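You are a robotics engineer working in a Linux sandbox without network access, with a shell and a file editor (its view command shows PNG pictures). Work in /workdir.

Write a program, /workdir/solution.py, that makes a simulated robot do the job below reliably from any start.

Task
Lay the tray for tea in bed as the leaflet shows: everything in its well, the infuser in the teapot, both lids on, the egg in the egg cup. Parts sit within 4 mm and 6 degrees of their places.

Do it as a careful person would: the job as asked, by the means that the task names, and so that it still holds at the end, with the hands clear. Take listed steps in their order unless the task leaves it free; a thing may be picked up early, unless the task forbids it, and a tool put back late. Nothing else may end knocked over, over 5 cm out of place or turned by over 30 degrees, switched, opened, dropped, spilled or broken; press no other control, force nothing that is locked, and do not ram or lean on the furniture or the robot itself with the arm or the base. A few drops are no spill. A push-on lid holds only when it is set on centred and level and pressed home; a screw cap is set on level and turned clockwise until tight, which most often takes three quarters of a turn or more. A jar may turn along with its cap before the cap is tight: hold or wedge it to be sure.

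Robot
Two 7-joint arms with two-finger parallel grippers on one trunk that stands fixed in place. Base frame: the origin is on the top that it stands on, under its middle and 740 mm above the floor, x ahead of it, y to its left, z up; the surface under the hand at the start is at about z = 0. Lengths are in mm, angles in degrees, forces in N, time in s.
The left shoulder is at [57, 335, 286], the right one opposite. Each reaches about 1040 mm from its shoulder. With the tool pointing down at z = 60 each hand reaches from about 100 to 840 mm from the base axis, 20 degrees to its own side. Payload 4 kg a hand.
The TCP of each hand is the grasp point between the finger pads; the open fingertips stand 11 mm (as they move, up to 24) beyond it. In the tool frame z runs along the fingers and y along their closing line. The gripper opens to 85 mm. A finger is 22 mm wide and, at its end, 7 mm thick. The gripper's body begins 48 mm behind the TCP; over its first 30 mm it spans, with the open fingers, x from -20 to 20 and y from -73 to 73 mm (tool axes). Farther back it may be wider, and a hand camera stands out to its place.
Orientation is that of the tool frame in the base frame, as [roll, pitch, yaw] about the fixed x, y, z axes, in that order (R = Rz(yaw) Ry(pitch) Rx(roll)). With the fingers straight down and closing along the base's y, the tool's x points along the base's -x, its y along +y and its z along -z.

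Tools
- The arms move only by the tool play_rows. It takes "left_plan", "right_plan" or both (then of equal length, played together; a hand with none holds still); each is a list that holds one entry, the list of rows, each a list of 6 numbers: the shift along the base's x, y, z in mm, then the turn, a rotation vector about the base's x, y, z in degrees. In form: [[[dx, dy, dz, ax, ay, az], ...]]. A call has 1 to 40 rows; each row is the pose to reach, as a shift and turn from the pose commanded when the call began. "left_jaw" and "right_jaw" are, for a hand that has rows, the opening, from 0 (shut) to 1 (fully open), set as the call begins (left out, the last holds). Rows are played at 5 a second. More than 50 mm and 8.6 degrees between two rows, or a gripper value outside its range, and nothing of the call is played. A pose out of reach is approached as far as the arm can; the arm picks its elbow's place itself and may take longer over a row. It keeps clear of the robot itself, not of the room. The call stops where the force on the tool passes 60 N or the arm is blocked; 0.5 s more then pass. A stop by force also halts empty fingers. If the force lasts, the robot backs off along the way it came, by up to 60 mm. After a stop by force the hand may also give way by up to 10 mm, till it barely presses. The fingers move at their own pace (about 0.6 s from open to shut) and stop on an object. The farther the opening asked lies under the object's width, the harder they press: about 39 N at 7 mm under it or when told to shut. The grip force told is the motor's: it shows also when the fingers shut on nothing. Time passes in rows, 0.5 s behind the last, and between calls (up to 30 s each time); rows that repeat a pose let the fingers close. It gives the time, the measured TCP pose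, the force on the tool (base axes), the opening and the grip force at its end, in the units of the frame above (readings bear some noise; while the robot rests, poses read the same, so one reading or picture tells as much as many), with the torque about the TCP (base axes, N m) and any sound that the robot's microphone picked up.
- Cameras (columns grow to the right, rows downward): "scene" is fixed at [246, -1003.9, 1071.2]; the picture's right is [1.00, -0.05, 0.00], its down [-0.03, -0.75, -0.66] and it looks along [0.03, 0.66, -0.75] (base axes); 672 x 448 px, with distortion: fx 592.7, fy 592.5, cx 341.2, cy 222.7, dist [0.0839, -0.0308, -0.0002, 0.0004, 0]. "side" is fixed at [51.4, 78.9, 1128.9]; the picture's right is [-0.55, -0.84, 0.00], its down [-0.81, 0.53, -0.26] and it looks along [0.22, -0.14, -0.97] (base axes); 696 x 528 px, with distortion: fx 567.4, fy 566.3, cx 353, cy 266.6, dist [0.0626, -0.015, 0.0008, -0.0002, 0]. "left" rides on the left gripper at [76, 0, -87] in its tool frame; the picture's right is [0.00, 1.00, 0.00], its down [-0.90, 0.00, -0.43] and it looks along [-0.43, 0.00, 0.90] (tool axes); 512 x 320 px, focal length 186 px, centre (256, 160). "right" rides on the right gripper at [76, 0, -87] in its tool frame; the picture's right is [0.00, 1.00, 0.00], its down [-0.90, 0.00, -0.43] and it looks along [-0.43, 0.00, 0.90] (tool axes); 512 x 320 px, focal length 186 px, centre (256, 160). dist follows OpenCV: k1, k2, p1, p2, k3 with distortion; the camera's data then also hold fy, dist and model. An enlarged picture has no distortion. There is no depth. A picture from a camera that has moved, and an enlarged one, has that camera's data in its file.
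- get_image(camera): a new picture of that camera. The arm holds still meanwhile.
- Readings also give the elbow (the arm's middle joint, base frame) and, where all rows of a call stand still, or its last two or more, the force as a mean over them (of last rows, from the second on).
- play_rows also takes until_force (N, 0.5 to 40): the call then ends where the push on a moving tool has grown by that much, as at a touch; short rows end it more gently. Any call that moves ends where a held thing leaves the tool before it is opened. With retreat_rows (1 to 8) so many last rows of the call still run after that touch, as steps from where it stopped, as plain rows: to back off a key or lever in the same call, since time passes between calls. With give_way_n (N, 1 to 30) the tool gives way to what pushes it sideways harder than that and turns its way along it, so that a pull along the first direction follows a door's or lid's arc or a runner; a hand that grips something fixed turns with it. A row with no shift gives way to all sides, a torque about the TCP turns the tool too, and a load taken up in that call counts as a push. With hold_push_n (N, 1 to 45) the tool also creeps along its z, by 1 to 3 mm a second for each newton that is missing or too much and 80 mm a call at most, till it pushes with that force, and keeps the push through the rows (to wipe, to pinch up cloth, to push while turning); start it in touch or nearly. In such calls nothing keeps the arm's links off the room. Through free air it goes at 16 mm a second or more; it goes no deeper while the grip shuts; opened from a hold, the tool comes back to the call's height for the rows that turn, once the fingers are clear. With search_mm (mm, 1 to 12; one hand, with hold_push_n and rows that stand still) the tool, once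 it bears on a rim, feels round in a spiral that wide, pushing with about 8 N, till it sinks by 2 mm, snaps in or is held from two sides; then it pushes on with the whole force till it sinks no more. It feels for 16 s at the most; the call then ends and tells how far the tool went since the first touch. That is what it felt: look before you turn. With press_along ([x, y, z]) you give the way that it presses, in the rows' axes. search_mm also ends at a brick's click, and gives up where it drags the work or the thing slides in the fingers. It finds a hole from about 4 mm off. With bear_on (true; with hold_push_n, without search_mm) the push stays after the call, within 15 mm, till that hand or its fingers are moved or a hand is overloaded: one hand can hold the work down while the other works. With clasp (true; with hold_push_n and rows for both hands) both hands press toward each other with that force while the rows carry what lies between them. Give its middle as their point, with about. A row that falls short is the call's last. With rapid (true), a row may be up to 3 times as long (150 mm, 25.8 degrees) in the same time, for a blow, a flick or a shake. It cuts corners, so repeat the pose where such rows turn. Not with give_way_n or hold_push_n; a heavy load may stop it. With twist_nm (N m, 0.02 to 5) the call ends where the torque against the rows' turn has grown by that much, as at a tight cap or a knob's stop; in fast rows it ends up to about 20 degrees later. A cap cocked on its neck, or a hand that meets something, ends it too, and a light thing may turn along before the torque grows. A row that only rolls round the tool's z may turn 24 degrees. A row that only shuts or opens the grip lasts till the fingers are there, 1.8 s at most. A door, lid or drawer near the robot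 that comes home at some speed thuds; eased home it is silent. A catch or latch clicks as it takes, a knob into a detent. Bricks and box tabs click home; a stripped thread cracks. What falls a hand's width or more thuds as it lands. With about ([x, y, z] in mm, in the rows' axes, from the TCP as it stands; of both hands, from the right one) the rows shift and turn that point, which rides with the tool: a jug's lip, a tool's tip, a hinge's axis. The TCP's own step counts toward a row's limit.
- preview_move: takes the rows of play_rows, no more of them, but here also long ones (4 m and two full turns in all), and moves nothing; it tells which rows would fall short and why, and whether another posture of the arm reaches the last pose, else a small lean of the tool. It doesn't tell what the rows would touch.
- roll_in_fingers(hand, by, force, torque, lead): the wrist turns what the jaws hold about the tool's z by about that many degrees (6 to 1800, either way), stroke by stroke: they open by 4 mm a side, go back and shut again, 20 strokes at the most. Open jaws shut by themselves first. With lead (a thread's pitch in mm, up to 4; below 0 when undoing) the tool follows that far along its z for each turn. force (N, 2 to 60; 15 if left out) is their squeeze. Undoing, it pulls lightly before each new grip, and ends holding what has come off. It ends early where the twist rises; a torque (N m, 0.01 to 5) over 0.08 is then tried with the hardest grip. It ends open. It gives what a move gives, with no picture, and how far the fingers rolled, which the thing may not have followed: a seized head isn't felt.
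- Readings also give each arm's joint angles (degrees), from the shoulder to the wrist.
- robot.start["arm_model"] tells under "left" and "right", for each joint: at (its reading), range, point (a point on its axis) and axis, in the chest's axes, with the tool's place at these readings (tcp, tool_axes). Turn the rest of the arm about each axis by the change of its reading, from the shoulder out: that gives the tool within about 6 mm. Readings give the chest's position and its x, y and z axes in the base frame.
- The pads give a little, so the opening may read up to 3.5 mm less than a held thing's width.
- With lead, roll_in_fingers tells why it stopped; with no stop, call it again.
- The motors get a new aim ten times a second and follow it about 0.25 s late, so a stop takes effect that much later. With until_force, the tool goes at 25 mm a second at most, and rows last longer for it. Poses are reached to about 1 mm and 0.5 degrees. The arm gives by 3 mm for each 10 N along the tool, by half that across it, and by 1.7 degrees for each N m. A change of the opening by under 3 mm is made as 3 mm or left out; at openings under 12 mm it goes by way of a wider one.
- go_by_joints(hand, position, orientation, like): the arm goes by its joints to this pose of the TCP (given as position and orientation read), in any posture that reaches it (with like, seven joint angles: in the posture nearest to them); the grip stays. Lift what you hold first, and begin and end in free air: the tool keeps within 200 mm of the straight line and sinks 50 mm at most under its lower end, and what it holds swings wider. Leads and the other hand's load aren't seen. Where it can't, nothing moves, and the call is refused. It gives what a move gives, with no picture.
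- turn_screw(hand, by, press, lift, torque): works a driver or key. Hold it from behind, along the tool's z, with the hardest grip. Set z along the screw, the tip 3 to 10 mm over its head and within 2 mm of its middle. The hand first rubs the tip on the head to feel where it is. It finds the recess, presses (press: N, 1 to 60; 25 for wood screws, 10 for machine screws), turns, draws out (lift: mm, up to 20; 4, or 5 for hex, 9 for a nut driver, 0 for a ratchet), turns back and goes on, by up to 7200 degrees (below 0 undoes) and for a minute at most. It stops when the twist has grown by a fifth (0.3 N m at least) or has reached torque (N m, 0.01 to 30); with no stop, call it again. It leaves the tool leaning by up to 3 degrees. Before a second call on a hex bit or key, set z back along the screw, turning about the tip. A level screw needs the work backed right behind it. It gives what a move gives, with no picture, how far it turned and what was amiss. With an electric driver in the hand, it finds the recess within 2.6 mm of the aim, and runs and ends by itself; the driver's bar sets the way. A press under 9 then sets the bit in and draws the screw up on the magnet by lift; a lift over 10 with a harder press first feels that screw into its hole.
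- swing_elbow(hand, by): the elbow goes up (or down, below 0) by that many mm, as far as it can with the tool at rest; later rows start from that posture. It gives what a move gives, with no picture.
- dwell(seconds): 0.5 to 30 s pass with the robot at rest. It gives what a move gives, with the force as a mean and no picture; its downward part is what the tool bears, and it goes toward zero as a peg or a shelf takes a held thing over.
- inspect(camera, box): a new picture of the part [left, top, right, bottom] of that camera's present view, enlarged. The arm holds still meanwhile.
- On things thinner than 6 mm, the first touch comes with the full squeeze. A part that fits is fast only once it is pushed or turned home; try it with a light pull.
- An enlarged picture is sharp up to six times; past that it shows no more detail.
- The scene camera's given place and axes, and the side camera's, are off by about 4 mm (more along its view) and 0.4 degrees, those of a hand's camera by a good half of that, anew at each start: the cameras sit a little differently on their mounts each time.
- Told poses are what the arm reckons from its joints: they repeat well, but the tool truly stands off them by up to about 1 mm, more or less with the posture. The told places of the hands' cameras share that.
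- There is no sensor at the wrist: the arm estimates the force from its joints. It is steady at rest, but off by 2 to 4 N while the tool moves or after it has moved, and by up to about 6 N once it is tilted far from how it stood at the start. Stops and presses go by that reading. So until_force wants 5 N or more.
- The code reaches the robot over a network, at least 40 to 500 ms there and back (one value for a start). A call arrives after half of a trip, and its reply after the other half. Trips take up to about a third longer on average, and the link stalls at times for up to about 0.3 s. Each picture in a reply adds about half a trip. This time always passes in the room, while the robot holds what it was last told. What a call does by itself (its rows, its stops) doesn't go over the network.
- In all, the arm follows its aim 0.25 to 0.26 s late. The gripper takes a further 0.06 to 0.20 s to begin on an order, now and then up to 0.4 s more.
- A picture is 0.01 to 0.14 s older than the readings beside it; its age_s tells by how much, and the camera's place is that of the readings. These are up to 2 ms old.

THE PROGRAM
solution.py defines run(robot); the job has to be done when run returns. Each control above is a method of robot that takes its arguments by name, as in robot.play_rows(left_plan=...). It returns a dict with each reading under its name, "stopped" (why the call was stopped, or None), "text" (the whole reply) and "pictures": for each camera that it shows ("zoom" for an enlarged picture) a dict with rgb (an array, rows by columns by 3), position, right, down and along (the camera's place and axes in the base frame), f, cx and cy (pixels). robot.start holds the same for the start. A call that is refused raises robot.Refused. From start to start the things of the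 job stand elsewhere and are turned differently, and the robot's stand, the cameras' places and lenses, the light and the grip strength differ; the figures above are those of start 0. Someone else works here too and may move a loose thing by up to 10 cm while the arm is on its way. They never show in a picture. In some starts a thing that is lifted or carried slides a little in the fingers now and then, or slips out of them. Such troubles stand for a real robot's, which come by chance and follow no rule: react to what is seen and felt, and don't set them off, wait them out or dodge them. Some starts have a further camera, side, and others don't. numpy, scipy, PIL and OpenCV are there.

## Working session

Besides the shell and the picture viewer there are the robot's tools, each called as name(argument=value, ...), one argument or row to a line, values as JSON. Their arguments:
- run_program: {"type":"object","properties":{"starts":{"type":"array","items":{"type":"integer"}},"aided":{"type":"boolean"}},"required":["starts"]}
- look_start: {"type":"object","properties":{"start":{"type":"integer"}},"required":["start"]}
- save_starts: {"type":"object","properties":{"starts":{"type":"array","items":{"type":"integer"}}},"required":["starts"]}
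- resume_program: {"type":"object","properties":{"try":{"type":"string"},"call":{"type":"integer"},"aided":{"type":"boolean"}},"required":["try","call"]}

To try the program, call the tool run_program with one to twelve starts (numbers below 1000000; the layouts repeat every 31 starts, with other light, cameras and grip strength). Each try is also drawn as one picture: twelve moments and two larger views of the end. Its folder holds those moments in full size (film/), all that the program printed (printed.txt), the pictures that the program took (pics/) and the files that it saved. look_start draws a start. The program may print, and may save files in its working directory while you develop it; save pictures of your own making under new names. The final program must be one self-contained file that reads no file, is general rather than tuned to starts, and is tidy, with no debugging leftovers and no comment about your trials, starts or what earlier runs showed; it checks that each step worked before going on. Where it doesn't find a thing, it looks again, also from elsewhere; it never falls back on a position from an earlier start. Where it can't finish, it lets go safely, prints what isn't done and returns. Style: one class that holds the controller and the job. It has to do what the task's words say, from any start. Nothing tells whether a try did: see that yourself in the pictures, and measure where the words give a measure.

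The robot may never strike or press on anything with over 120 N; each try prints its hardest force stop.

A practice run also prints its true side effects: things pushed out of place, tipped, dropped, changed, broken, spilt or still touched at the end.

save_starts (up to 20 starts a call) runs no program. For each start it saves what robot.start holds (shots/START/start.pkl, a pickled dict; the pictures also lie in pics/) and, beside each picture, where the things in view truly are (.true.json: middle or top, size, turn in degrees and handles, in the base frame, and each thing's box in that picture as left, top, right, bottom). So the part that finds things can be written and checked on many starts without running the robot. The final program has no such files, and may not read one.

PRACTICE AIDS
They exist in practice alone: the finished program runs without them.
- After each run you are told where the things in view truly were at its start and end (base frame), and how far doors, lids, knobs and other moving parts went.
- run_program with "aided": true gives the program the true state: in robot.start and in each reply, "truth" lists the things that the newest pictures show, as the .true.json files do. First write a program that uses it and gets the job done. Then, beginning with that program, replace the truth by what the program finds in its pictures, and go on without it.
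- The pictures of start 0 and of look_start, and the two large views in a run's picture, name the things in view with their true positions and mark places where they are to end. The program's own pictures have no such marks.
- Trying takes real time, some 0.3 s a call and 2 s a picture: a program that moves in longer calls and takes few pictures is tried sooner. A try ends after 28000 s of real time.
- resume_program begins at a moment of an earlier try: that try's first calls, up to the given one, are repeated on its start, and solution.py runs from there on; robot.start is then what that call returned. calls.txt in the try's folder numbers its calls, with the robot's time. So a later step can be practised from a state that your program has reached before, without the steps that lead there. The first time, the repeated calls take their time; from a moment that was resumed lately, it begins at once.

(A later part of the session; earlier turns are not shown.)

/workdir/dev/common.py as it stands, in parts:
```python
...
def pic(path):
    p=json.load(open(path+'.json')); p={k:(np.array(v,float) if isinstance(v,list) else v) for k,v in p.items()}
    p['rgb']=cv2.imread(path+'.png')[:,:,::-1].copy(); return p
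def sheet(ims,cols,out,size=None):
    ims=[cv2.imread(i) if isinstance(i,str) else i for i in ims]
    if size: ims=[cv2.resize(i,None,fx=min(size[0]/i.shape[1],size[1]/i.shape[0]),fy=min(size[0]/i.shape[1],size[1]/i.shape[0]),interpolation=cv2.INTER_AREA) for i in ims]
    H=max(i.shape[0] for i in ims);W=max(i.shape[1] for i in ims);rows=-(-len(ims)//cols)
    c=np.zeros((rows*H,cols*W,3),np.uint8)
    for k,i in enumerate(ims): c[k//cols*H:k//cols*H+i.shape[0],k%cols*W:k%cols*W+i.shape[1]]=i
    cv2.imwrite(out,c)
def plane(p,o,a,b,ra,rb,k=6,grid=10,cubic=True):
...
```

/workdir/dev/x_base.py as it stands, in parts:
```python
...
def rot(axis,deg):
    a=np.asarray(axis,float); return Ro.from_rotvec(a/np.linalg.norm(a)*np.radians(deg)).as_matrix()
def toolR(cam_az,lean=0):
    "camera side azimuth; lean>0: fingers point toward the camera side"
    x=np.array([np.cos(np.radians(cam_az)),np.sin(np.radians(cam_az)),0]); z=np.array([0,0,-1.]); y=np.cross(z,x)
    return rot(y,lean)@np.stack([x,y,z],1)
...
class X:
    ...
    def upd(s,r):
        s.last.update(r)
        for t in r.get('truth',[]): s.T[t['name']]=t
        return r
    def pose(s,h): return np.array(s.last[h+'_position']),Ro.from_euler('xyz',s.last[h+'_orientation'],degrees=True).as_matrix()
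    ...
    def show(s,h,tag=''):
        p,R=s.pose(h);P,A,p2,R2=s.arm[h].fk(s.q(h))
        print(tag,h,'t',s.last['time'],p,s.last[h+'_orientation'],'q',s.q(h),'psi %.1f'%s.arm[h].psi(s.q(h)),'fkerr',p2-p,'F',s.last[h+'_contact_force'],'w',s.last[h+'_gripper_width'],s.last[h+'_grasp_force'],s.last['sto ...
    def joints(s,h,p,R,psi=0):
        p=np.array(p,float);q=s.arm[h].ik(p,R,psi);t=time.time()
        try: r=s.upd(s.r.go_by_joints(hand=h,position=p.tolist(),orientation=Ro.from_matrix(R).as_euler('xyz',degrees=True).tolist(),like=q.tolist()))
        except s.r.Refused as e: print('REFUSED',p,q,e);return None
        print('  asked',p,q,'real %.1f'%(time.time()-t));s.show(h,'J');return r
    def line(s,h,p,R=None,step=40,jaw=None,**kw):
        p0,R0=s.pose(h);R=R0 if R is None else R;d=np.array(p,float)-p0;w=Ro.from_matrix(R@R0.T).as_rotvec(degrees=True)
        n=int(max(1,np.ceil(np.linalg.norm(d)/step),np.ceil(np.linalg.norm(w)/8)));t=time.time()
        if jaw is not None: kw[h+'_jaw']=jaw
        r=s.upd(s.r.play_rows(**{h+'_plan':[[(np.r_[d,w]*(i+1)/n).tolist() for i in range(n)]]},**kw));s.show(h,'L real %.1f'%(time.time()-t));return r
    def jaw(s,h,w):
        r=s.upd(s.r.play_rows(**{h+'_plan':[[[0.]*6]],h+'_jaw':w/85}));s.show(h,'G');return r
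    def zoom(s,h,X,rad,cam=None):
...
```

```bash
cd /workdir; d=runs/$(ls runs | tail -1); grep -v zoom $d/log.txt | grep -v asked| sed -E 's/q \[[^]]*\] psi [-0-9.]+ fkerr \[[^]]*\]//; s/real [0-9.]+ //; s/.size.: \[[^]]*\], //' | grep -E "dwell|tip|==|name|goal|^G|stop|REF|touch" | cut -c1-230
```

```text
G left t 21.3 [500.  330.1  59.7] [-179.9, -0.1, 89.8]  F [0.7, 1.1, 1.5] w 85.2 0.2 
tip 11.036550648069184
dwell left t 25.9 [499.7 329.6  10.6] [-179.9, -0.1, 89.8]  F [2.4, 1.5, 0.6] w 85.2 0.1 
G left t 28.0 [500.1 330.4  60. ] [-179.9, -0.1, 89.8]  F [0.0, 1.7, -1.0] w 60.4 0.0 
tip 18.802886369176726
dwell left t 32.3 [500.3 329.9  18.6] [-179.9, -0.1, 89.8]  F [0.6, -0.7, 1.6] w 60.4 0.4 
G left t 34.2 [499.4 330.   59.9] [-180.0, -0.1, 89.8]  F [0.4, 1.8, 1.1] w 40.4 0.1 
tip 22.334387294230766
dwell left t 38.4 [500.5 329.6  22.4] [-179.9, -0.1, 89.7]  F [0.1, 0.6, 2.3] w 40.4 0.3 
G left t 40.3 [499.9 330.4  59.8] [-180.0, -0.1, 89.8]  F [0.9, 0.2, 0.1] w 20.4 0.0 
tip 24.020562526682028
dwell left t 44.6 [500.3 329.8  24. ] [-180.0, -0.1, 89.8]  F [-0.6, 0.8, 2.3] w 20.4 0.4 
G left t 46.5 [499.6 329.8  60.1] [179.9, -0.1, 89.8]  F [1.9, 0.9, 0.2] w 0.0 24.1 
tip 24.036990406020255
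dwell left t 50.8 [500.7 330.3  23.8] [179.9, -0.1, 89.8]  F [1.1, -0.4, 0.8] w 0.0 24.4 
G left t 52.9 [499.9 330.4  60. ] [179.8, -0.1, 90.0]  F [1.0, 1.1, 0.0] w 85.2 0.0 
===== small green teapot
G right t 61.2 [ 395.6 -341.   199.3] [-179.7, 0.0, 13.8]  F [1.6, 0.9, 0.1] w 85.2 0.1 
G right t 64.6 [ 396.2 -341.3  109.4] [-179.8, -0.1, 13.9]  F [0.6, -1.9, -1.3] w 70.4 32.4 
dwell right t 67.7 [ 395.7 -341.1  238.8] [-179.8, -0.1, 13.9]  F [1.7, -0.1, -3.9] w 70.4 32.7 
{'name': 'small green teapot', 'centre': [397.0, -341.0, 183.0], 'yaw': 14.0, 'tilt': 0, 'foot_top_z': [137.0, 230.0]}
{'name': 'small green teapot', 'centre': [363.0, -3.0, 66.0], 'yaw': -91.0, 'tilt': 0, 'foot_top_z': [19.0, 113.0]}
goal [362.1  -1.8 106.3]
dwell right t 76.8 [362.   -1.6 107.7] [180.0, -0.2, -91.2]  F [-0.3, -0.8, -4.1] w 70.4 33.0 
G right t 77.8 [362.   -1.5 107.9] [-180.0, -0.2, -90.7]  F [0.8, -1.3, -0.8] w 78.0 0.0 
G right t 80.3 [361.8  -2.2 196. ] [-180.0, -0.2, -90.7]  F [-0.3, -0.8, 0.1] w 84.8 0.1 
{'name': 'small green teapot', 'centre': [363.0, -2.0, 52.0], 'yaw': -90.0, 'tilt': 0, 'foot_top_z': [6.0, 98.0]} [362.1  -1.8   5. ]
===== steel infuser
G right t 90.8 [ 473.5 -529.9  153.7] [179.9, 0.0, -0.3]  F [0.0, 1.4, -1.4] w 84.8 0.1 
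G right t 94.6 [ 472.4 -529.7   64. ] [179.9, 0.0, 0.1]  F [1.8, -0.8, -0.1] w 66.4 32.1 
dwell right t 97.6 [ 473.  -530.6  193.5] [179.9, 0.0, 0.1]  F [-2.2, -1.2, -0.2] w 66.4 33.0 
{'name': 'steel infuser', 'centre': [474.0, -531.0, 157.0], 'yaw': 26.0, 'tilt': 0, 'foot_top_z': [129.0, 184.0]}
{'name': 'steel infuser', 'centre': [364.0, -2.0, 89.0], 'yaw': 26.0, 'tilt': 0, 'foot_top_z': [61.0, 117.0]}
goal [363.   -2.  109.8]
dwell right t 107.2 [363.1  -2.5 115.3] [-179.9, -0.1, -0.1]  F [0.8, -1.8, -0.8] w 66.4 33.1 
G right t 108.3 [362.2  -1.9 115.2] [-179.9, -0.1, -0.1]  F [-0.1, -0.8, -0.9] w 78.4 0.1 
G right t 110.8 [363.3  -1.7 200.1] [179.8, 0.3, -0.1]  F [0.7, -0.2, -2.4] w 85.2 0.1 
{'name': 'steel infuser', 'centre': [361.0, 0.0, 74.0], 'yaw': 27.0, 'tilt': 0, 'foot_top_z': [46.0, 101.0]} [363.  -2.  46.]
===== green teapot lid
G right t 117.6 [ 246.4 -503.1  140.6] [-179.8, 14.9, -40.0]  F [1.2, -0.6, 0.3] w 39.6 0.0 
G right t 120.3 [ 247.  -502.8   51.5] [-179.8, 14.9, -40.0]  F [0.6, -0.8, 0.0] w 19.6 32.8 
dwell right t 123.3 [ 247.3 -503.   181.7] [-179.8, 14.9, -40.0]  F [0.3, -0.2, -0.6] w 19.6 32.8 
{'name': 'green teapot lid', 'centre': [242.0, -499.0, 154.0], 'yaw': 26.0, 'tilt': 0, 'foot_top_z': [138.0, 169.0]}
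{'name': 'green teapot lid', 'centre': [363.0, -2.0, 126.0], 'yaw': 66.0, 'tilt': 0, 'foot_top_z': [110.0, 141.0]}
goal [369.2  -2.  137.2]
dwell right t 132.7 [369.6  -1.9 142.9] [-179.9, 14.9, 0.1]  F [1.1, -0.2, -1.8] w 19.6 33.2 
G right t 133.8 [369.5  -1.7 142.7] [-179.9, 14.9, -0.3]  F [0.6, 0.0, 0.6] w 30.4 0.1 
G right t 136.6 [369.   -3.1 227.7] [-179.9, 14.9, -0.2]  F [0.0, -0.5, -0.3] w 85.2 0.1 
{'name': 'green teapot lid', 'centre': [364.0, -2.0, 110.0], 'yaw': 64.0, 'tilt': 0, 'foot_top_z': [94.0, 125.0]} [363.  -2.  94.]
===== white sugar pot
G right t 147.2 [ 356.9 -448.2  147.2] [179.7, 0.0, 89.9]  F [1.0, -0.1, 0.0] w 85.2 0.0 
G right t 150.5 [ 356.7 -448.    57.3] [179.9, -0.1, 89.9]  F [1.6, -1.4, -0.3] w 56.8 32.7 
dwell right t 153.5 [ 357.3 -448.   187.3] [179.9, -0.1, 89.9]  F [0.5, 0.6, -1.4] w 56.8 32.3 
{'name': 'white sugar pot', 'centre': [357.0, -448.0, 163.0], 'yaw': 14.0, 'tilt': 0, 'foot_top_z': [138.0, 188.0]}
{'name': 'white sugar pot', 'centre': [375.0, -198.0, 45.0], 'yaw': 15.0, 'tilt': 0, 'foot_top_z': [20.0, 71.0]}
goal [ 374.7 -198.    54.2]
dwell right t 161.3 [ 374.1 -198.    55.5] [-179.9, 0.1, 89.9]  F [0.9, -1.4, 0.1] w 56.8 32.1 
G right t 162.3 [ 374.2 -198.    55.5] [-179.9, 0.1, 89.9]  F [0.7, -1.2, -0.2] w 68.0 0.0 
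G right t 165.1 [ 374.6 -198.3  144.5] [-180.0, 0.0, 89.9]  F [-0.1, -0.1, -2.2] w 85.2 0.0 
{'name': 'white sugar pot', 'centre': [375.0, -198.0, 31.0], 'yaw': 14.0, 'tilt': 0, 'foot_top_z': [6.0, 56.0]} [ 374.7 -198.     5. ]
===== white milk jug
G right t 174.7 [ 592.  -324.7  167.4] [180.0, 0.2, -64.0]  F [-0.2, 0.8, 0.4] w 65.2 0.0 
G right t 178.0 [ 592.4 -324.5   77.9] [180.0, 0.2, -64.0]  F [1.1, -0.2, 1.1] w 47.6 32.5 
dwell right t 181.0 [ 591.7 -324.5  207.6] [180.0, 0.2, -64.0]  F [1.0, -0.1, -2.1] w 47.6 32.4 
{'name': 'white milk jug', 'centre': [586.0, -312.0, 164.0], 'yaw': 26.0, 'tilt': 0, 'foot_top_z': [129.0, 198.0]}
{'name': 'white milk jug', 'centre': [395.0, -134.0, 53.0], 'yaw': -91.0, 'tilt': 0, 'foot_top_z': [19.0, 88.0]}
goal [ 379.8 -132.1   82.6]
dwell right t 189.7 [ 380.6 -132.    92.1] [180.0, 0.1, 178.8]  F [0.5, -1.9, 2.6] w 47.6 32.7 
G right t 191.2 [ 380.6 -132.    92. ] [180.0, 0.1, 178.8]  F [0.6, -1.8, 2.5] w 55.5 0.0 
G right t 193.9 [ 379.1 -132.6  173.3] [180.0, 0.1, 178.8]  F [1.1, 0.4, -1.2] w 85.2 0.1 
{'name': 'white milk jug', 'centre': [389.0, -131.0, 45.0], 'yaw': -91.0, 'tilt': 10, 'foot_top_z': [4.0, 87.0]} [ 379.8 -132.1    5. ]
===== white sugar lid
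G left t 207.9 [242.6 180.6 141.1] [-180.0, 15.0, -39.9]  F [0.8, -2.1, -1.5] w 40.0 0.1 
G left t 210.8 [243.1 181.5  50.9] [-180.0, 15.1, -39.9]  F [1.0, 0.3, 0.9] w 20.0 33.1 
dwell left t 214.1 [242.4 180.8 201.6] [-180.0, 15.1, -39.9]  F [1.7, -0.3, -1.5] w 20.0 32.3 
{'name': 'white sugar lid', 'centre': [237.0, 184.0, 175.0], 'yaw': 180.0, 'tilt': 0, 'foot_top_z': [159.0, 190.0]}
{'name': 'white sugar lid', 'centre': [374.0, -199.0, 82.0], 'yaw': 160.0, 'tilt': 1, 'foot_top_z': [66.0, 98.0]}
goal [ 378.1 -203.4   92.2]
dwell left t 223.7 [ 378.7 -203.2   91.7] [179.9, 15.0, -60.0]  F [0.5, 0.7, 2.8] w 20.0 32.3 
G left t 224.8 [ 378.7 -203.2   91.6] [179.9, 15.0, -60.0]  F [0.6, 0.7, 2.5] w 29.6 0.1 
G left t 227.7 [ 377.7 -202.7  182.3] [179.9, 15.0, -60.0]  F [1.0, -0.7, 0.0] w 84.8 0.0 
{'name': 'white sugar lid', 'centre': [375.0, -198.0, 65.0], 'yaw': 160.0, 'tilt': 0, 'foot_top_z': [49.0, 80.0]} [ 375. -198.   49.]
===== red sand timer
G left t 235.6 [291.9 244.2 186.8] [179.9, 10.0, -19.9]  F [2.4, -2.0, -0.4] w 50.0 0.1 
G left t 238.4 [291.6 243.2  96.8] [179.9, 10.1, -19.9]  F [1.6, -0.5, 2.7] w 31.6 33.0 
dwell left t 241.4 [291.6 243.6 227. ] [179.9, 10.0, -19.8]  F [1.0, 0.9, -0.7] w 31.6 32.4 
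{'name': 'red sand timer', 'centre': [288.0, 245.0, 178.0], 'yaw': -180.0, 'tilt': 0, 'foot_top_z': [138.0, 217.0]}
{'name': 'red sand timer', 'centre': [251.0, 52.0, 60.0], 'yaw': -180.0, 'tilt': 0, 'foot_top_z': [21.0, 99.0]}
goal [255.3  50.8  93.9]
dwell left t 249.1 [256.2  51.1  95. ] [-180.0, 10.0, -19.9]  F [0.7, 1.3, 1.6] w 31.6 32.8 
G left t 250.0 [255.9  50.9  95. ] [-180.0, 10.0, -19.9]  F [1.4, 1.5, 1.8] w 42.0 0.0 
G left t 252.7 [255.3  50.7 183.9] [-180.0, 9.9, -19.9]  F [1.5, 0.8, 0.5] w 85.2 0.1 
{'name': 'red sand timer', 'centre': [252.0, 52.0, 45.0], 'yaw': -179.0, 'tilt': 0, 'foot_top_z': [6.0, 84.0]} [251.5  52.1   5. ]
===== blue egg cup
G left t 260.2 [318.1 179.7 149.6] [179.9, 0.2, -90.2]  F [1.0, -2.2, 1.3] w 70.4 0.1 
G left t 263.6 [318.1 180.3  60.2] [179.9, 0.1, -90.2]  F [0.7, 0.4, 1.7] w 52.0 32.8 
dwell left t 266.6 [317.9 180.  189.4] [179.9, 0.2, -90.2]  F [2.4, 1.3, 0.7] w 52.0 33.2 
{'name': 'blue egg cup', 'centre': [318.0, 179.0, 160.0], 'yaw': 180.0, 'tilt': 0, 'foot_top_z': [138.0, 183.0]}
{'name': 'blue egg cup', 'centre': [251.0, -32.0, 43.0], 'yaw': -179.0, 'tilt': 0, 'foot_top_z': [20.0, 66.0]}
goal [250.  -31.8  56.8]
dwell left t 274.4 [249.5 -32.1  57.8] [179.8, -0.1, -90.1]  F [-0.3, 0.5, 2.3] w 52.0 33.0 
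G left t 275.3 [250.2 -31.4  58. ] [179.8, -0.1, -90.1]  F [0.2, -0.2, 2.2] w 60.8 0.0 
G left t 278.0 [249.1 -32.  146.8] [179.8, -0.1, -90.1]  F [0.9, 0.4, -0.6] w 85.2 0.0 
{'name': 'blue egg cup', 'centre': [250.0, -32.0, 29.0], 'yaw': -180.0, 'tilt': 0, 'foot_top_z': [6.0, 51.0]} [250.  -31.8   5. ]
===== boiled egg
G left t 283.7 [270.7 336.9 140.4] [179.8, 19.9, -0.2]  F [1.3, 0.9, 0.5] w 60.4 0.0 
G left t 287.1 [270.4 337.   51.4] [179.8, 19.9, -0.2]  F [-0.6, -1.0, 2.0] w 40.4 33.0 
dwell left t 290.1 [271.  337.5 180.8] [179.8, 20.0, -0.2]  F [1.4, 1.1, -2.2] w 40.4 32.7 
{'name': 'boiled egg', 'centre': [263.0, 337.0, 165.0], 'yaw': -29.0, 'tilt': 0, 'foot_top_z': [138.0, 192.0]}
{'name': 'boiled egg', 'centre': [249.0, -32.0, 76.0], 'yaw': -119.0, 'tilt': 0, 'foot_top_z': [49.0, 103.0]}
goal [250.  -39.6  75.9]
dwell left t 299.1 [250.  -38.8  75.6] [-179.8, 19.8, -89.8]  F [-0.4, -1.7, 3.2] w 40.4 32.2 
G left t 300.2 [250.  -38.9  75.5] [179.8, 20.2, -89.9]  F [0.3, -0.6, 2.5] w 51.1 0.0 
G left t 302.9 [250.2 -39.7 166.6] [179.9, 20.0, -89.9]  F [0.7, -0.6, -1.4] w 85.2 0.0 
{'name': 'boiled egg', 'centre': [249.0, -32.0, 53.0], 'yaw': -122.0, 'tilt': 2, 'foot_top_z': [25.0, 81.0]} [250. -32.  33.]
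===== yellow cup
G left t 312.0 [350.  264.3 165.1] [-179.9, -0.1, 90.1]  F [1.3, -0.7, 0.3] w 29.6 0.0 
G left t 314.9 [349.  264.7  75. ] [-179.9, -0.1, 90.1]  F [0.5, -0.3, 1.0] w 6.0 32.0 
dwell left t 317.9 [349.  264.2 205.8] [-179.7, -0.1, 90.1]  F [1.3, -0.8, -1.3] w 6.0 31.8 
{'name': 'yellow cup', 'centre': [388.0, 249.0, 173.0], 'yaw': 180.0, 'tilt': 0, 'foot_top_z': [138.0, 207.0]}
{'name': 'yellow cup', 'centre': [298.0, -92.0, 165.0], 'yaw': -105.0, 'tilt': 0, 'foot_top_z': [131.0, 200.0]}
goal [ 261.3 -190.6   72.1]
```

```bash
cd /workdir; d=runs/007_start24; tail -8 $d/log.txt | cut -c1-330; grep -n -i -E "blocked|stopped|leant" $d/log.txt | cut -c1-60,190-330 | head -20; ls $d/pics/*.png | xargs -n1 basename | tr '\n' ' '; python3 - <<E
import sys,glob; sys.path.insert(0,'dev')
from common import *
f=sorted(glob.glob('$d/pics/*.png'))[8:]
print(len(f))
sheet(f,5,'out/a.png',(384,240))
E
```

```text
L real 2.9 left t 316.8 [348.9 264.5 206.2] [-179.8, -0.1, 90.1] q [  14.     6.2    1.6  120.6   -0.2   53.5 -102.4] psi -0.8 fkerr [-0.3  0.   0.1] F [1.3, -0.8, -1.2] w 6.0 32.2 
dwell left t 317.9 [349.  264.2 205.8] [-179.7, -0.1, 90.1] q [  14.     6.3    1.6  120.6   -0.2   53.4 -102.4] psi -0.8 fkerr [ 0.   0.2 -0. ] F [1.3, -0.8, -1.3] w 6.0 31.8 
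zoom [110.3  89.5 403.5 272.8] 1.75 times; it has a real 0.4
{'name': 'yellow cup', 'centre': [388.0, 249.0, 173.0], 'size': [84.0, 113.0, 68.0], 'yaw': 180.0, 'tilt': 0, 'foot_top_z': [138.0, 207.0]}
L real 10.0 left t 322.5 [ 274.1 -123.9  202.5] [179.7, 0.2, 165.9] q [ 101.    77.6  117.4   85.6  -78.   117.5 -175.3] psi 105.2 fkerr [ 0.1 -0.1 -0.8] F [0.5, -0.4, -0.4] w 6.0 32.4 
L real 1.2 left t 323.3 [ 274.2 -125.5  198.6] [179.8, 0.3, 166.0] q [ 101.1   77.8  117.1   85.7  -78.2  117.1 -175.5] psi 105.0 fkerr [0.3 0.3 0.1] F [0.8, 1.2, 0.0] w 6.0 32.4 
{'name': 'yellow cup', 'centre': [298.0, -92.0, 165.0], 'size': [84.0, 113.0, 68.0], 'yaw': -105.0, 'tilt': 0, 'foot_top_z': [131.0, 200.0]}
goal [ 261.3 -190.6   72.1]
9:L real 2.2 left t 24.9 [499.6 329.6  10.6] [-179.9, -0.1, eft hand): the force on the tool changed by as much as was asked; the commanded pose now lies on the row's line, as far along as the tool got
15:L real 2.0 left t 31.2 [500.3 329.9  18.6] [-179.9, -0.1,10 (left hand): the force on the tool changed by as much as was asked; the commanded pose now lies on the row's line, as far along as the too
21:L real 1.9 left t 37.4 [500.4 329.8  22.4] [-180.0, -0.1, (left hand): the force on the tool changed by as much as was asked; the commanded pose now lies on the row's line, as far along as the tool 
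27:L real 2.4 left t 43.5 [500.1 329.8  24. ] [-180.0, -0.1,10 (left hand): the force on the tool changed by as much as was asked; the commanded pose now lies on the row's line, as far along as the too
33:L real 2.2 left t 49.8 [500.5 330.3  23.8] [-180.0, -0.1,10 (left hand): the force on the tool changed by as much as was asked; the commanded pose now lies on the row's line, as far along as the too
57:L real 4.5 right t 75.8 [362.   -1.6 107.7] [180.0, -0.2,pped in row 10 (right hand): the force on the tool changed by as much as was asked; the commanded pose now lies on the row's line, as far alo
81:L real 3.8 right t 106.1 [363.1  -2.5 115.3] [-179.9, -0.row 9 (right hand): the force on the tool changed by as much as was asked; the commanded pose now lies on the row's line, as far along as the
105:L real 4.3 right t 131.6 [369.   -1.3 143.1] [-179.9, 14 row 8 (right hand): the force on the tool changed by as much as was asked; the commanded pose now lies on the row's line, as far along as th
129:L real 5.6 right t 160.3 [ 374.1 -198.    55.5] [-179.9,n row 10 (right hand): the force on the tool changed by as much as was asked; the commanded pose now lies on the row's line, as far along as 
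153:L real 3.8 right t 188.7 [ 380.7 -132.    92.1] [180.0, stopped in row 6 (right hand): the force on the tool changed by as much as was asked; the commanded pose now lies on the row's line, as far a
179:L real 5.5 left t 222.6 [ 378.7 -203.2   91.7] [179.9, 11 (left hand): the force on the tool changed by as much as was asked; the commanded pose now lies on the row's line, as far along as the tool
203:L real 5.0 left t 248.0 [256.1  51.3  95. ] [-180.0, 10.row 10 (left hand): the force on the tool changed by as much as was asked; the commanded pose now lies on the row's line, as far along as the
227:L real 5.1 left t 273.3 [249.4 -32.   57.9] [179.8, -0.1row 10 (left hand): the force on the tool changed by as much as was asked; the commanded pose now lies on the row's line, as far along as the
251:L real 5.9 left t 298.0 [250.1 -38.8  75.6] [-179.8, 19.in row 12 (left hand): the force on the tool changed by as much as was asked; the commanded pose now lies on the row's line, as far along as 
000_left.png 000_right.png 000_scene.png 000_side.png 005_scene.png 006_side.png 007_left.png 008_right.png 047_zoom.png 049_zoom.png 054_zoom.png 058_right.png 065_zoom.png 070_zoom.png 072_zoom.png 077_zoom.png 081_right.png 088_zoom.png 093_zoom.png 095_zoom.png 100_zoom.png 104_right.png 111_zoom.png 116_zoom.png 118_zoom.png 122_zoom.png 126_right.png 133_zoom.png 138_zoom.png 140_zoom.png 144_zoom.png 148_right.png 154_zoom.png 161_zoom.png 163_zoom.png 167_zoom.png 171_left.png 177_zoom.png 182_zoom.png 184_zoom.png 188_zoom.png 191_left.png 198_zoom.png 202_zoom.png 205_zoom.png 209_zoom.png 212_left.png 219_zoom.png 223_zoom.png 225_zoom.png 229_zoom.png 233_left.png 239_zoom.png 244_zoom.png 246_zoom.png 250_zoom.png 253_left.png 49
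```

View /workdir/out/a.png

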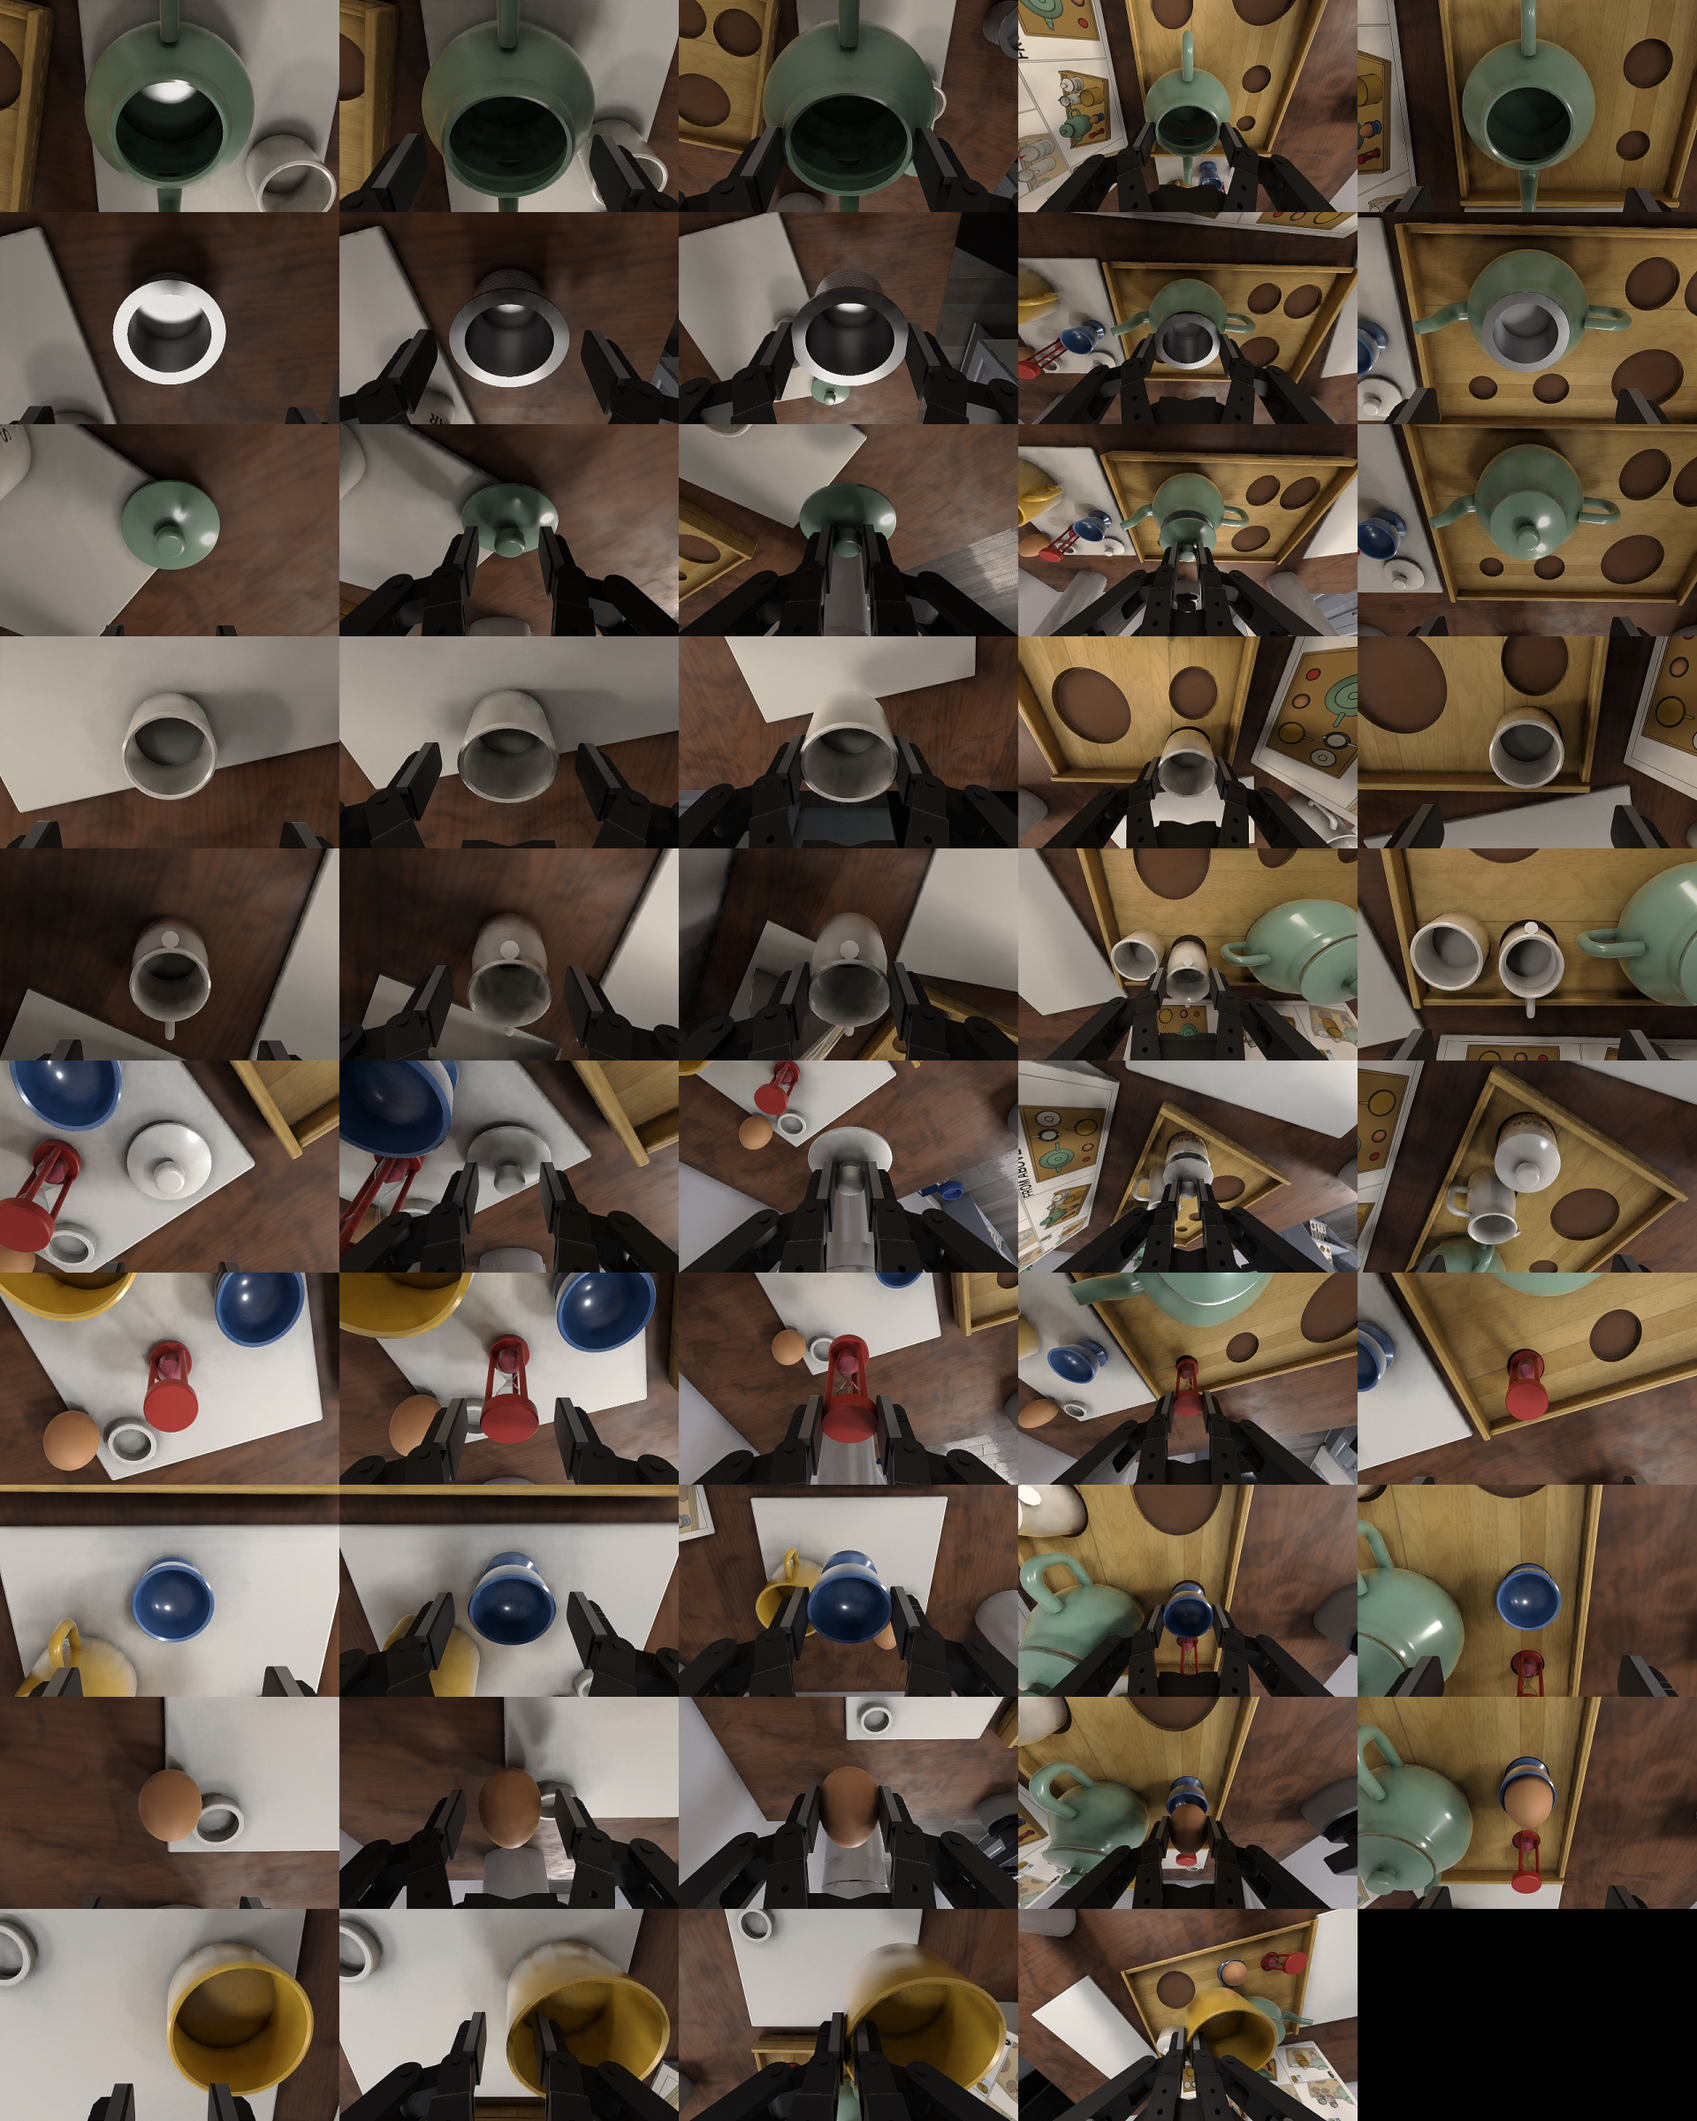

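```bash
cd /workdir
cat > dev/x4.py <<'E'
def tip(w): return 11+(np.sqrt(57.15**2-(w/2-4.9)**2)-43.0)*13/13.9
def run(robot):
    import sys; sys.stdout=open("log.txt","w",buffering=1)
    x=X(robot)
    x.joints('right',[400,-330,330],toolR(0)); x.joints('left',[400,300,330],toolR(0))
    for c in('scene','side','left','right'): x.upd(robot.get_image(camera=c))
    def tr(n): t=x.T[n]; return np.array([t['centre'][0],t['centre'][1],t['foot_top_z'][0]]),t['yaw']
    for i in range(6): x.upd(robot.play_rows(right_plan=[[[0]*6]])); x.show('right','zero')
    for i in range(8): x.upd(robot.play_rows(right_plan=[[[0,0,5*(-1)**i,0,0,0],[0,0,10*(-1)**i,0,0,0]]])); x.show('right','updown')
    for i in range(4): x.upd(robot.play_rows(right_plan=[[[.5,0,0,0,0,0]]*3])); x.show('right','half')
    x.joints('left',[380,130,300],toolR(90,-58))
    x.joints('right',[380,-150,240],toolR(0)); x.zoom('left',[380,-150,330],125); print('HAND',x.pose('right'))
    x.joints('right',[380,-150,240],toolR(90)); x.zoom('left',[380,-150,330],125); print('HAND',x.pose('right'))
    x.joints('right',[380,-150,240],toolR(-90)); x.zoom('left',[380,-150,330],125); print('HAND',x.pose('right'))
    x.zoom('left',[380,-150,275],65)
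    x.jaw('right',40); x.zoom('left',[380,-150,275],65); x.jaw('right',3); x.zoom('left',[380,-150,275],65); x.jaw('right',85)
    x.upd(robot.get_image(camera='left'))
    def grab(h,n,off,az,w,depth,top,op=85):
        o,yaw=tr(n); o=o+rot([0,0,1],yaw)@off; R=toolR(az); g=o+[0,0,top-depth+tip(w)]
        x.joints(h,g+[0,0,130],R); x.jaw(h,op); x.line(h,g); x.jaw(h,0); x.line(h,g+[0,0,150]); return g,R
    def back(h,g,R):
        x.joints(h,g+[0,0,150],R); x.line(h,g+[0,0,1]); x.jaw(h,70); x.line(h,g+[0,0,150]); x.jaw(h,85)
    _,y=tr('white milk jug'); g,R=grab('right','white milk jug',[0,-14,0],y-90,47,10,68,65)
    for az in (0,-90):
        x.joints('right',[380,-80,320],toolR(az)); x.zoom('left',[380,-80,275],50); print('JUG',x.pose('right'),x.T['white milk jug'])
    back('right',g,R)
    _,y=tr('white sugar pot'); g,R=grab('right','white sugar pot',[0,0,0],y-90,57,8,50)
    for az in (90,130,50):
        x.joints('right',[380,-80,320],toolR(az)); x.zoom('left',[380,-80,282],40); print('SUGAR',x.pose('right'),x.T['white sugar pot'])
    back('right',g,R)
    x.joints('right',[400,-330,330],toolR(0))
    x.joints('right',[380,-130,300],toolR(-90,-58)) if 0 else None
    x.joints('left',[400,300,330],toolR(0))
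    x.joints('right',[380,-130,300],toolR(-90,-58))
    g,R=grab('left','boiled egg',[0,0,0],60,41,36,54,60)
    x.joints('left',[380,80,310],toolR(90)); x.zoom('right',[380,80,295],38); print('EGG',x.pose('left'),x.T['boiled egg'])
    back('left',g,R)
    _,y=tr('yellow cup'); g,R=grab('left','yellow cup',[0,-14.5-40.5,0],y,6,20,68,30)
    x.joints('left',[350,90,320],toolR(y)) if 0 else None
    x.joints('left',[340,90,320],toolR(90)); x.zoom('right',[395,90,282],50); print('CUP',x.pose('left'),x.T['yellow cup'])
    back('left',g,R)
    x.joints('left',[400,300,330],toolR(0))
    x.upd(robot.get_image(camera='right'))
    x.zoom('right',[0,0,150],160)
    x.joints('right',[380,-330,150],toolR(-90,-35))
    x.zoom('right',[313,-15,15],110); x.zoom('right',[600,0,120],170); x.zoom('right',[0,0,100],130)
E
cat dev/x_base.py dev/x4.py > solution.py
```

```text
(no output)
```

run_program(
  starts=[19],
  aided=true,
)

```text
start 19: the program ran to its end; ended at 216 s after 102 calls; force stops 0; side effects: none; picture: runs/008_start19/film.png
truly, at the start (base frame, mm): bamboo bed tray middle [313.0, -15.0, 18.0], turned -90.0 degrees; small green teapot middle [389.0, -277.0, 54.0], turned 12.0 degrees; yellow cup middle [413.0, 279.0, 42.0], turned -11.0 degrees; white milk jug middle [621.0, -398.0, 34.0], turned 56.0 degrees; white sugar pot middle [356.0, -486.0, 25.0], turned 170.0 degrees; blue egg cup middle [320.0, 237.0, 31.0], turned 177.0 degrees; red sand timer middle [314.0, 310.0, 47.0], turned -98.0 degrees; steel infuser middle [489.0, -481.0, 28.0], turned -89.0 degrees; green teapot lid middle [242.0, -436.0, 24.0], turned -143.0 degrees; white sugar lid middle [292.0, 377.0, 24.0], turned -4.0 degrees; boiled egg middle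 [377.0, 424.0, 27.0], turned 54.0 degrees; white egg board middle [324.0, 297.0, 10.0], turned -93.0 degrees; tea tray leaflet middle [613.0, -32.0, 133.0], turned -92.0 degrees; white china board middle [347.0, -320.0, 4.0], turned 12.0 degrees
truly, at the end (base frame, mm): bamboo bed tray middle [313.0, -15.0, 18.0], turned -90.0 degrees; small green teapot middle [389.0, -277.0, 54.0], turned 12.0 degrees; yellow cup middle [413.0, 277.0, 42.0], turned -11.0 degrees; white milk jug middle [622.0, -399.0, 34.0], turned 56.0 degrees; white sugar pot middle [357.0, -487.0, 25.0], turned 170.0 degrees; blue egg cup middle [320.0, 237.0, 31.0], turned 177.0 degrees; red sand timer middle [314.0, 310.0, 47.0], turned -98.0 degrees; steel infuser middle [489.0, -481.0, 28.0], turned -89.0 degrees; green teapot lid middle [242.0, -436.0, 24.0], turned -143.0 degrees; white sugar lid middle [292.0, 377.0, 24.0], turned -4.0 degrees; boiled egg middle [378.0, 424.0, 27.0], turned 60.0 degrees; white china board middle [347.0, -320.0, 4.0], turned 12.0 degrees; white egg board middle [324.0, 297.0, 10.0], turned -93.0 degrees; tea tray leaflet middle [613.0, -32.0, 133.0], turned -92.0 degrees; enamel mug middle [595.0, -702.0, 145.0], turned 180.0 degrees
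```

```bash
cd /workdir; d=runs/$(ls runs | tail -1); echo $d; grep -E "^(zero|updown|half|REF)" $d/log.txt | cut -c1-70; grep -E "blocked" $d/log.txt | cut -c1-60; ls $d/pics/*.png | xargs -n1 basename | tr '\n' ' '; python3 - <<E
import sys,glob; sys.path.insert(0,'dev')
from common import *
f=sorted(glob.glob('$d/pics/*.png'))[8:]
sheet(f,5,'out/a.png',(384,240))
E
```

```text
runs/008_start19
zero right t 19.1 [ 400.1 -330.3  329.7] [180.0, -0.2, 0.2] q [-3.9  4
zero right t 20.0 [ 400.1 -330.3  329.7] [180.0, -0.2, 0.2] q [-3.9  4
zero right t 21.0 [ 400.1 -330.3  329.7] [180.0, -0.2, 0.2] q [-3.9  4
zero right t 21.9 [ 400.1 -330.2  329.7] [180.0, -0.2, 0.2] q [-3.9  4
zero right t 22.8 [ 400.1 -330.3  329.7] [180.0, -0.2, 0.2] q [-3.9  4
zero right t 23.8 [ 400.1 -330.3  329.7] [180.0, -0.2, 0.2] q [-3.9  4
updown right t 24.9 [ 399.6 -330.3  339.8] [180.0, -0.2, 0.2] q [-3.8 
updown right t 26.1 [ 400.  -330.2  329.5] [180.0, -0.1, 0.2] q [-3.8 
updown right t 27.3 [ 399.9 -330.2  339.8] [180.0, -0.2, 0.2] q [-3.8 
updown right t 28.4 [ 400.1 -330.2  330.3] [180.0, -0.2, 0.2] q [-3.8 
updown right t 29.5 [ 399.9 -330.   340.1] [180.0, -0.2, 0.2] q [-3.8 
updown right t 30.7 [ 400.1 -330.4  330. ] [180.0, -0.2, 0.2] q [-3.8 
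updown right t 31.8 [ 399.8 -330.3  339.9] [180.0, -0.2, 0.2] q [-3.8 
updown right t 33.0 [ 400.3 -330.3  330.1] [180.0, -0.2, 0.2] q [-3.8 
half right t 34.3 [ 400.3 -330.2  330.3] [180.0, -0.2, 0.2] q [-3.8  4
half right t 35.6 [ 400.7 -329.4  330.3] [180.0, -0.2, 0.2] q [-3.7  4
half right t 37.0 [ 401.5 -330.2  330.2] [180.0, -0.2, 0.2] q [-3.8  4
half right t 38.3 [ 401.5 -330.2  330.3] [180.0, -0.2, 0.2] q [-3.8  4
000_left.png 000_right.png 000_scene.png 000_side.png 005_scene.png 006_side.png 007_left.png 008_right.png 034_zoom.png 037_zoom.png 040_zoom.png 041_zoom.png 043_zoom.png 045_zoom.png 048_left.png 057_zoom.png 060_zoom.png 076_zoom.png 079_zoom.png 081_zoom.png 100_zoom.png 115_zoom.png 123_right.png 124_zoom.png 126_zoom.png 127_zoom.png 128_zoom.png 
```

```bash
cd /workdir; python3 - <<'E'
import sys; sys.path.insert(0,'dev')
from common import *
d='runs/008_start19/pics/'
P=lambda n:pic(d+f'{n:03d}_zoom')
def g(im): return np.clip((im/255.)**.55*255,0,255).astype(np.uint8)
o=[380,-150,240]
A=[g(plane(P(n),o,[1,0,0],[0,0,1],(-120,120),(-30,215),2.7,20)) for n in (34,37,40)]
B=[g(plane(P(n),o,[1,0,0],[0,0,1],(-81,81),(-30,80),4,10)) for n in (41,43,45)]
cv2.imwrite('out/a.png',np.vstack([np.hstack(A),np.hstack(B)]))
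E
```

```text
(no output)
```

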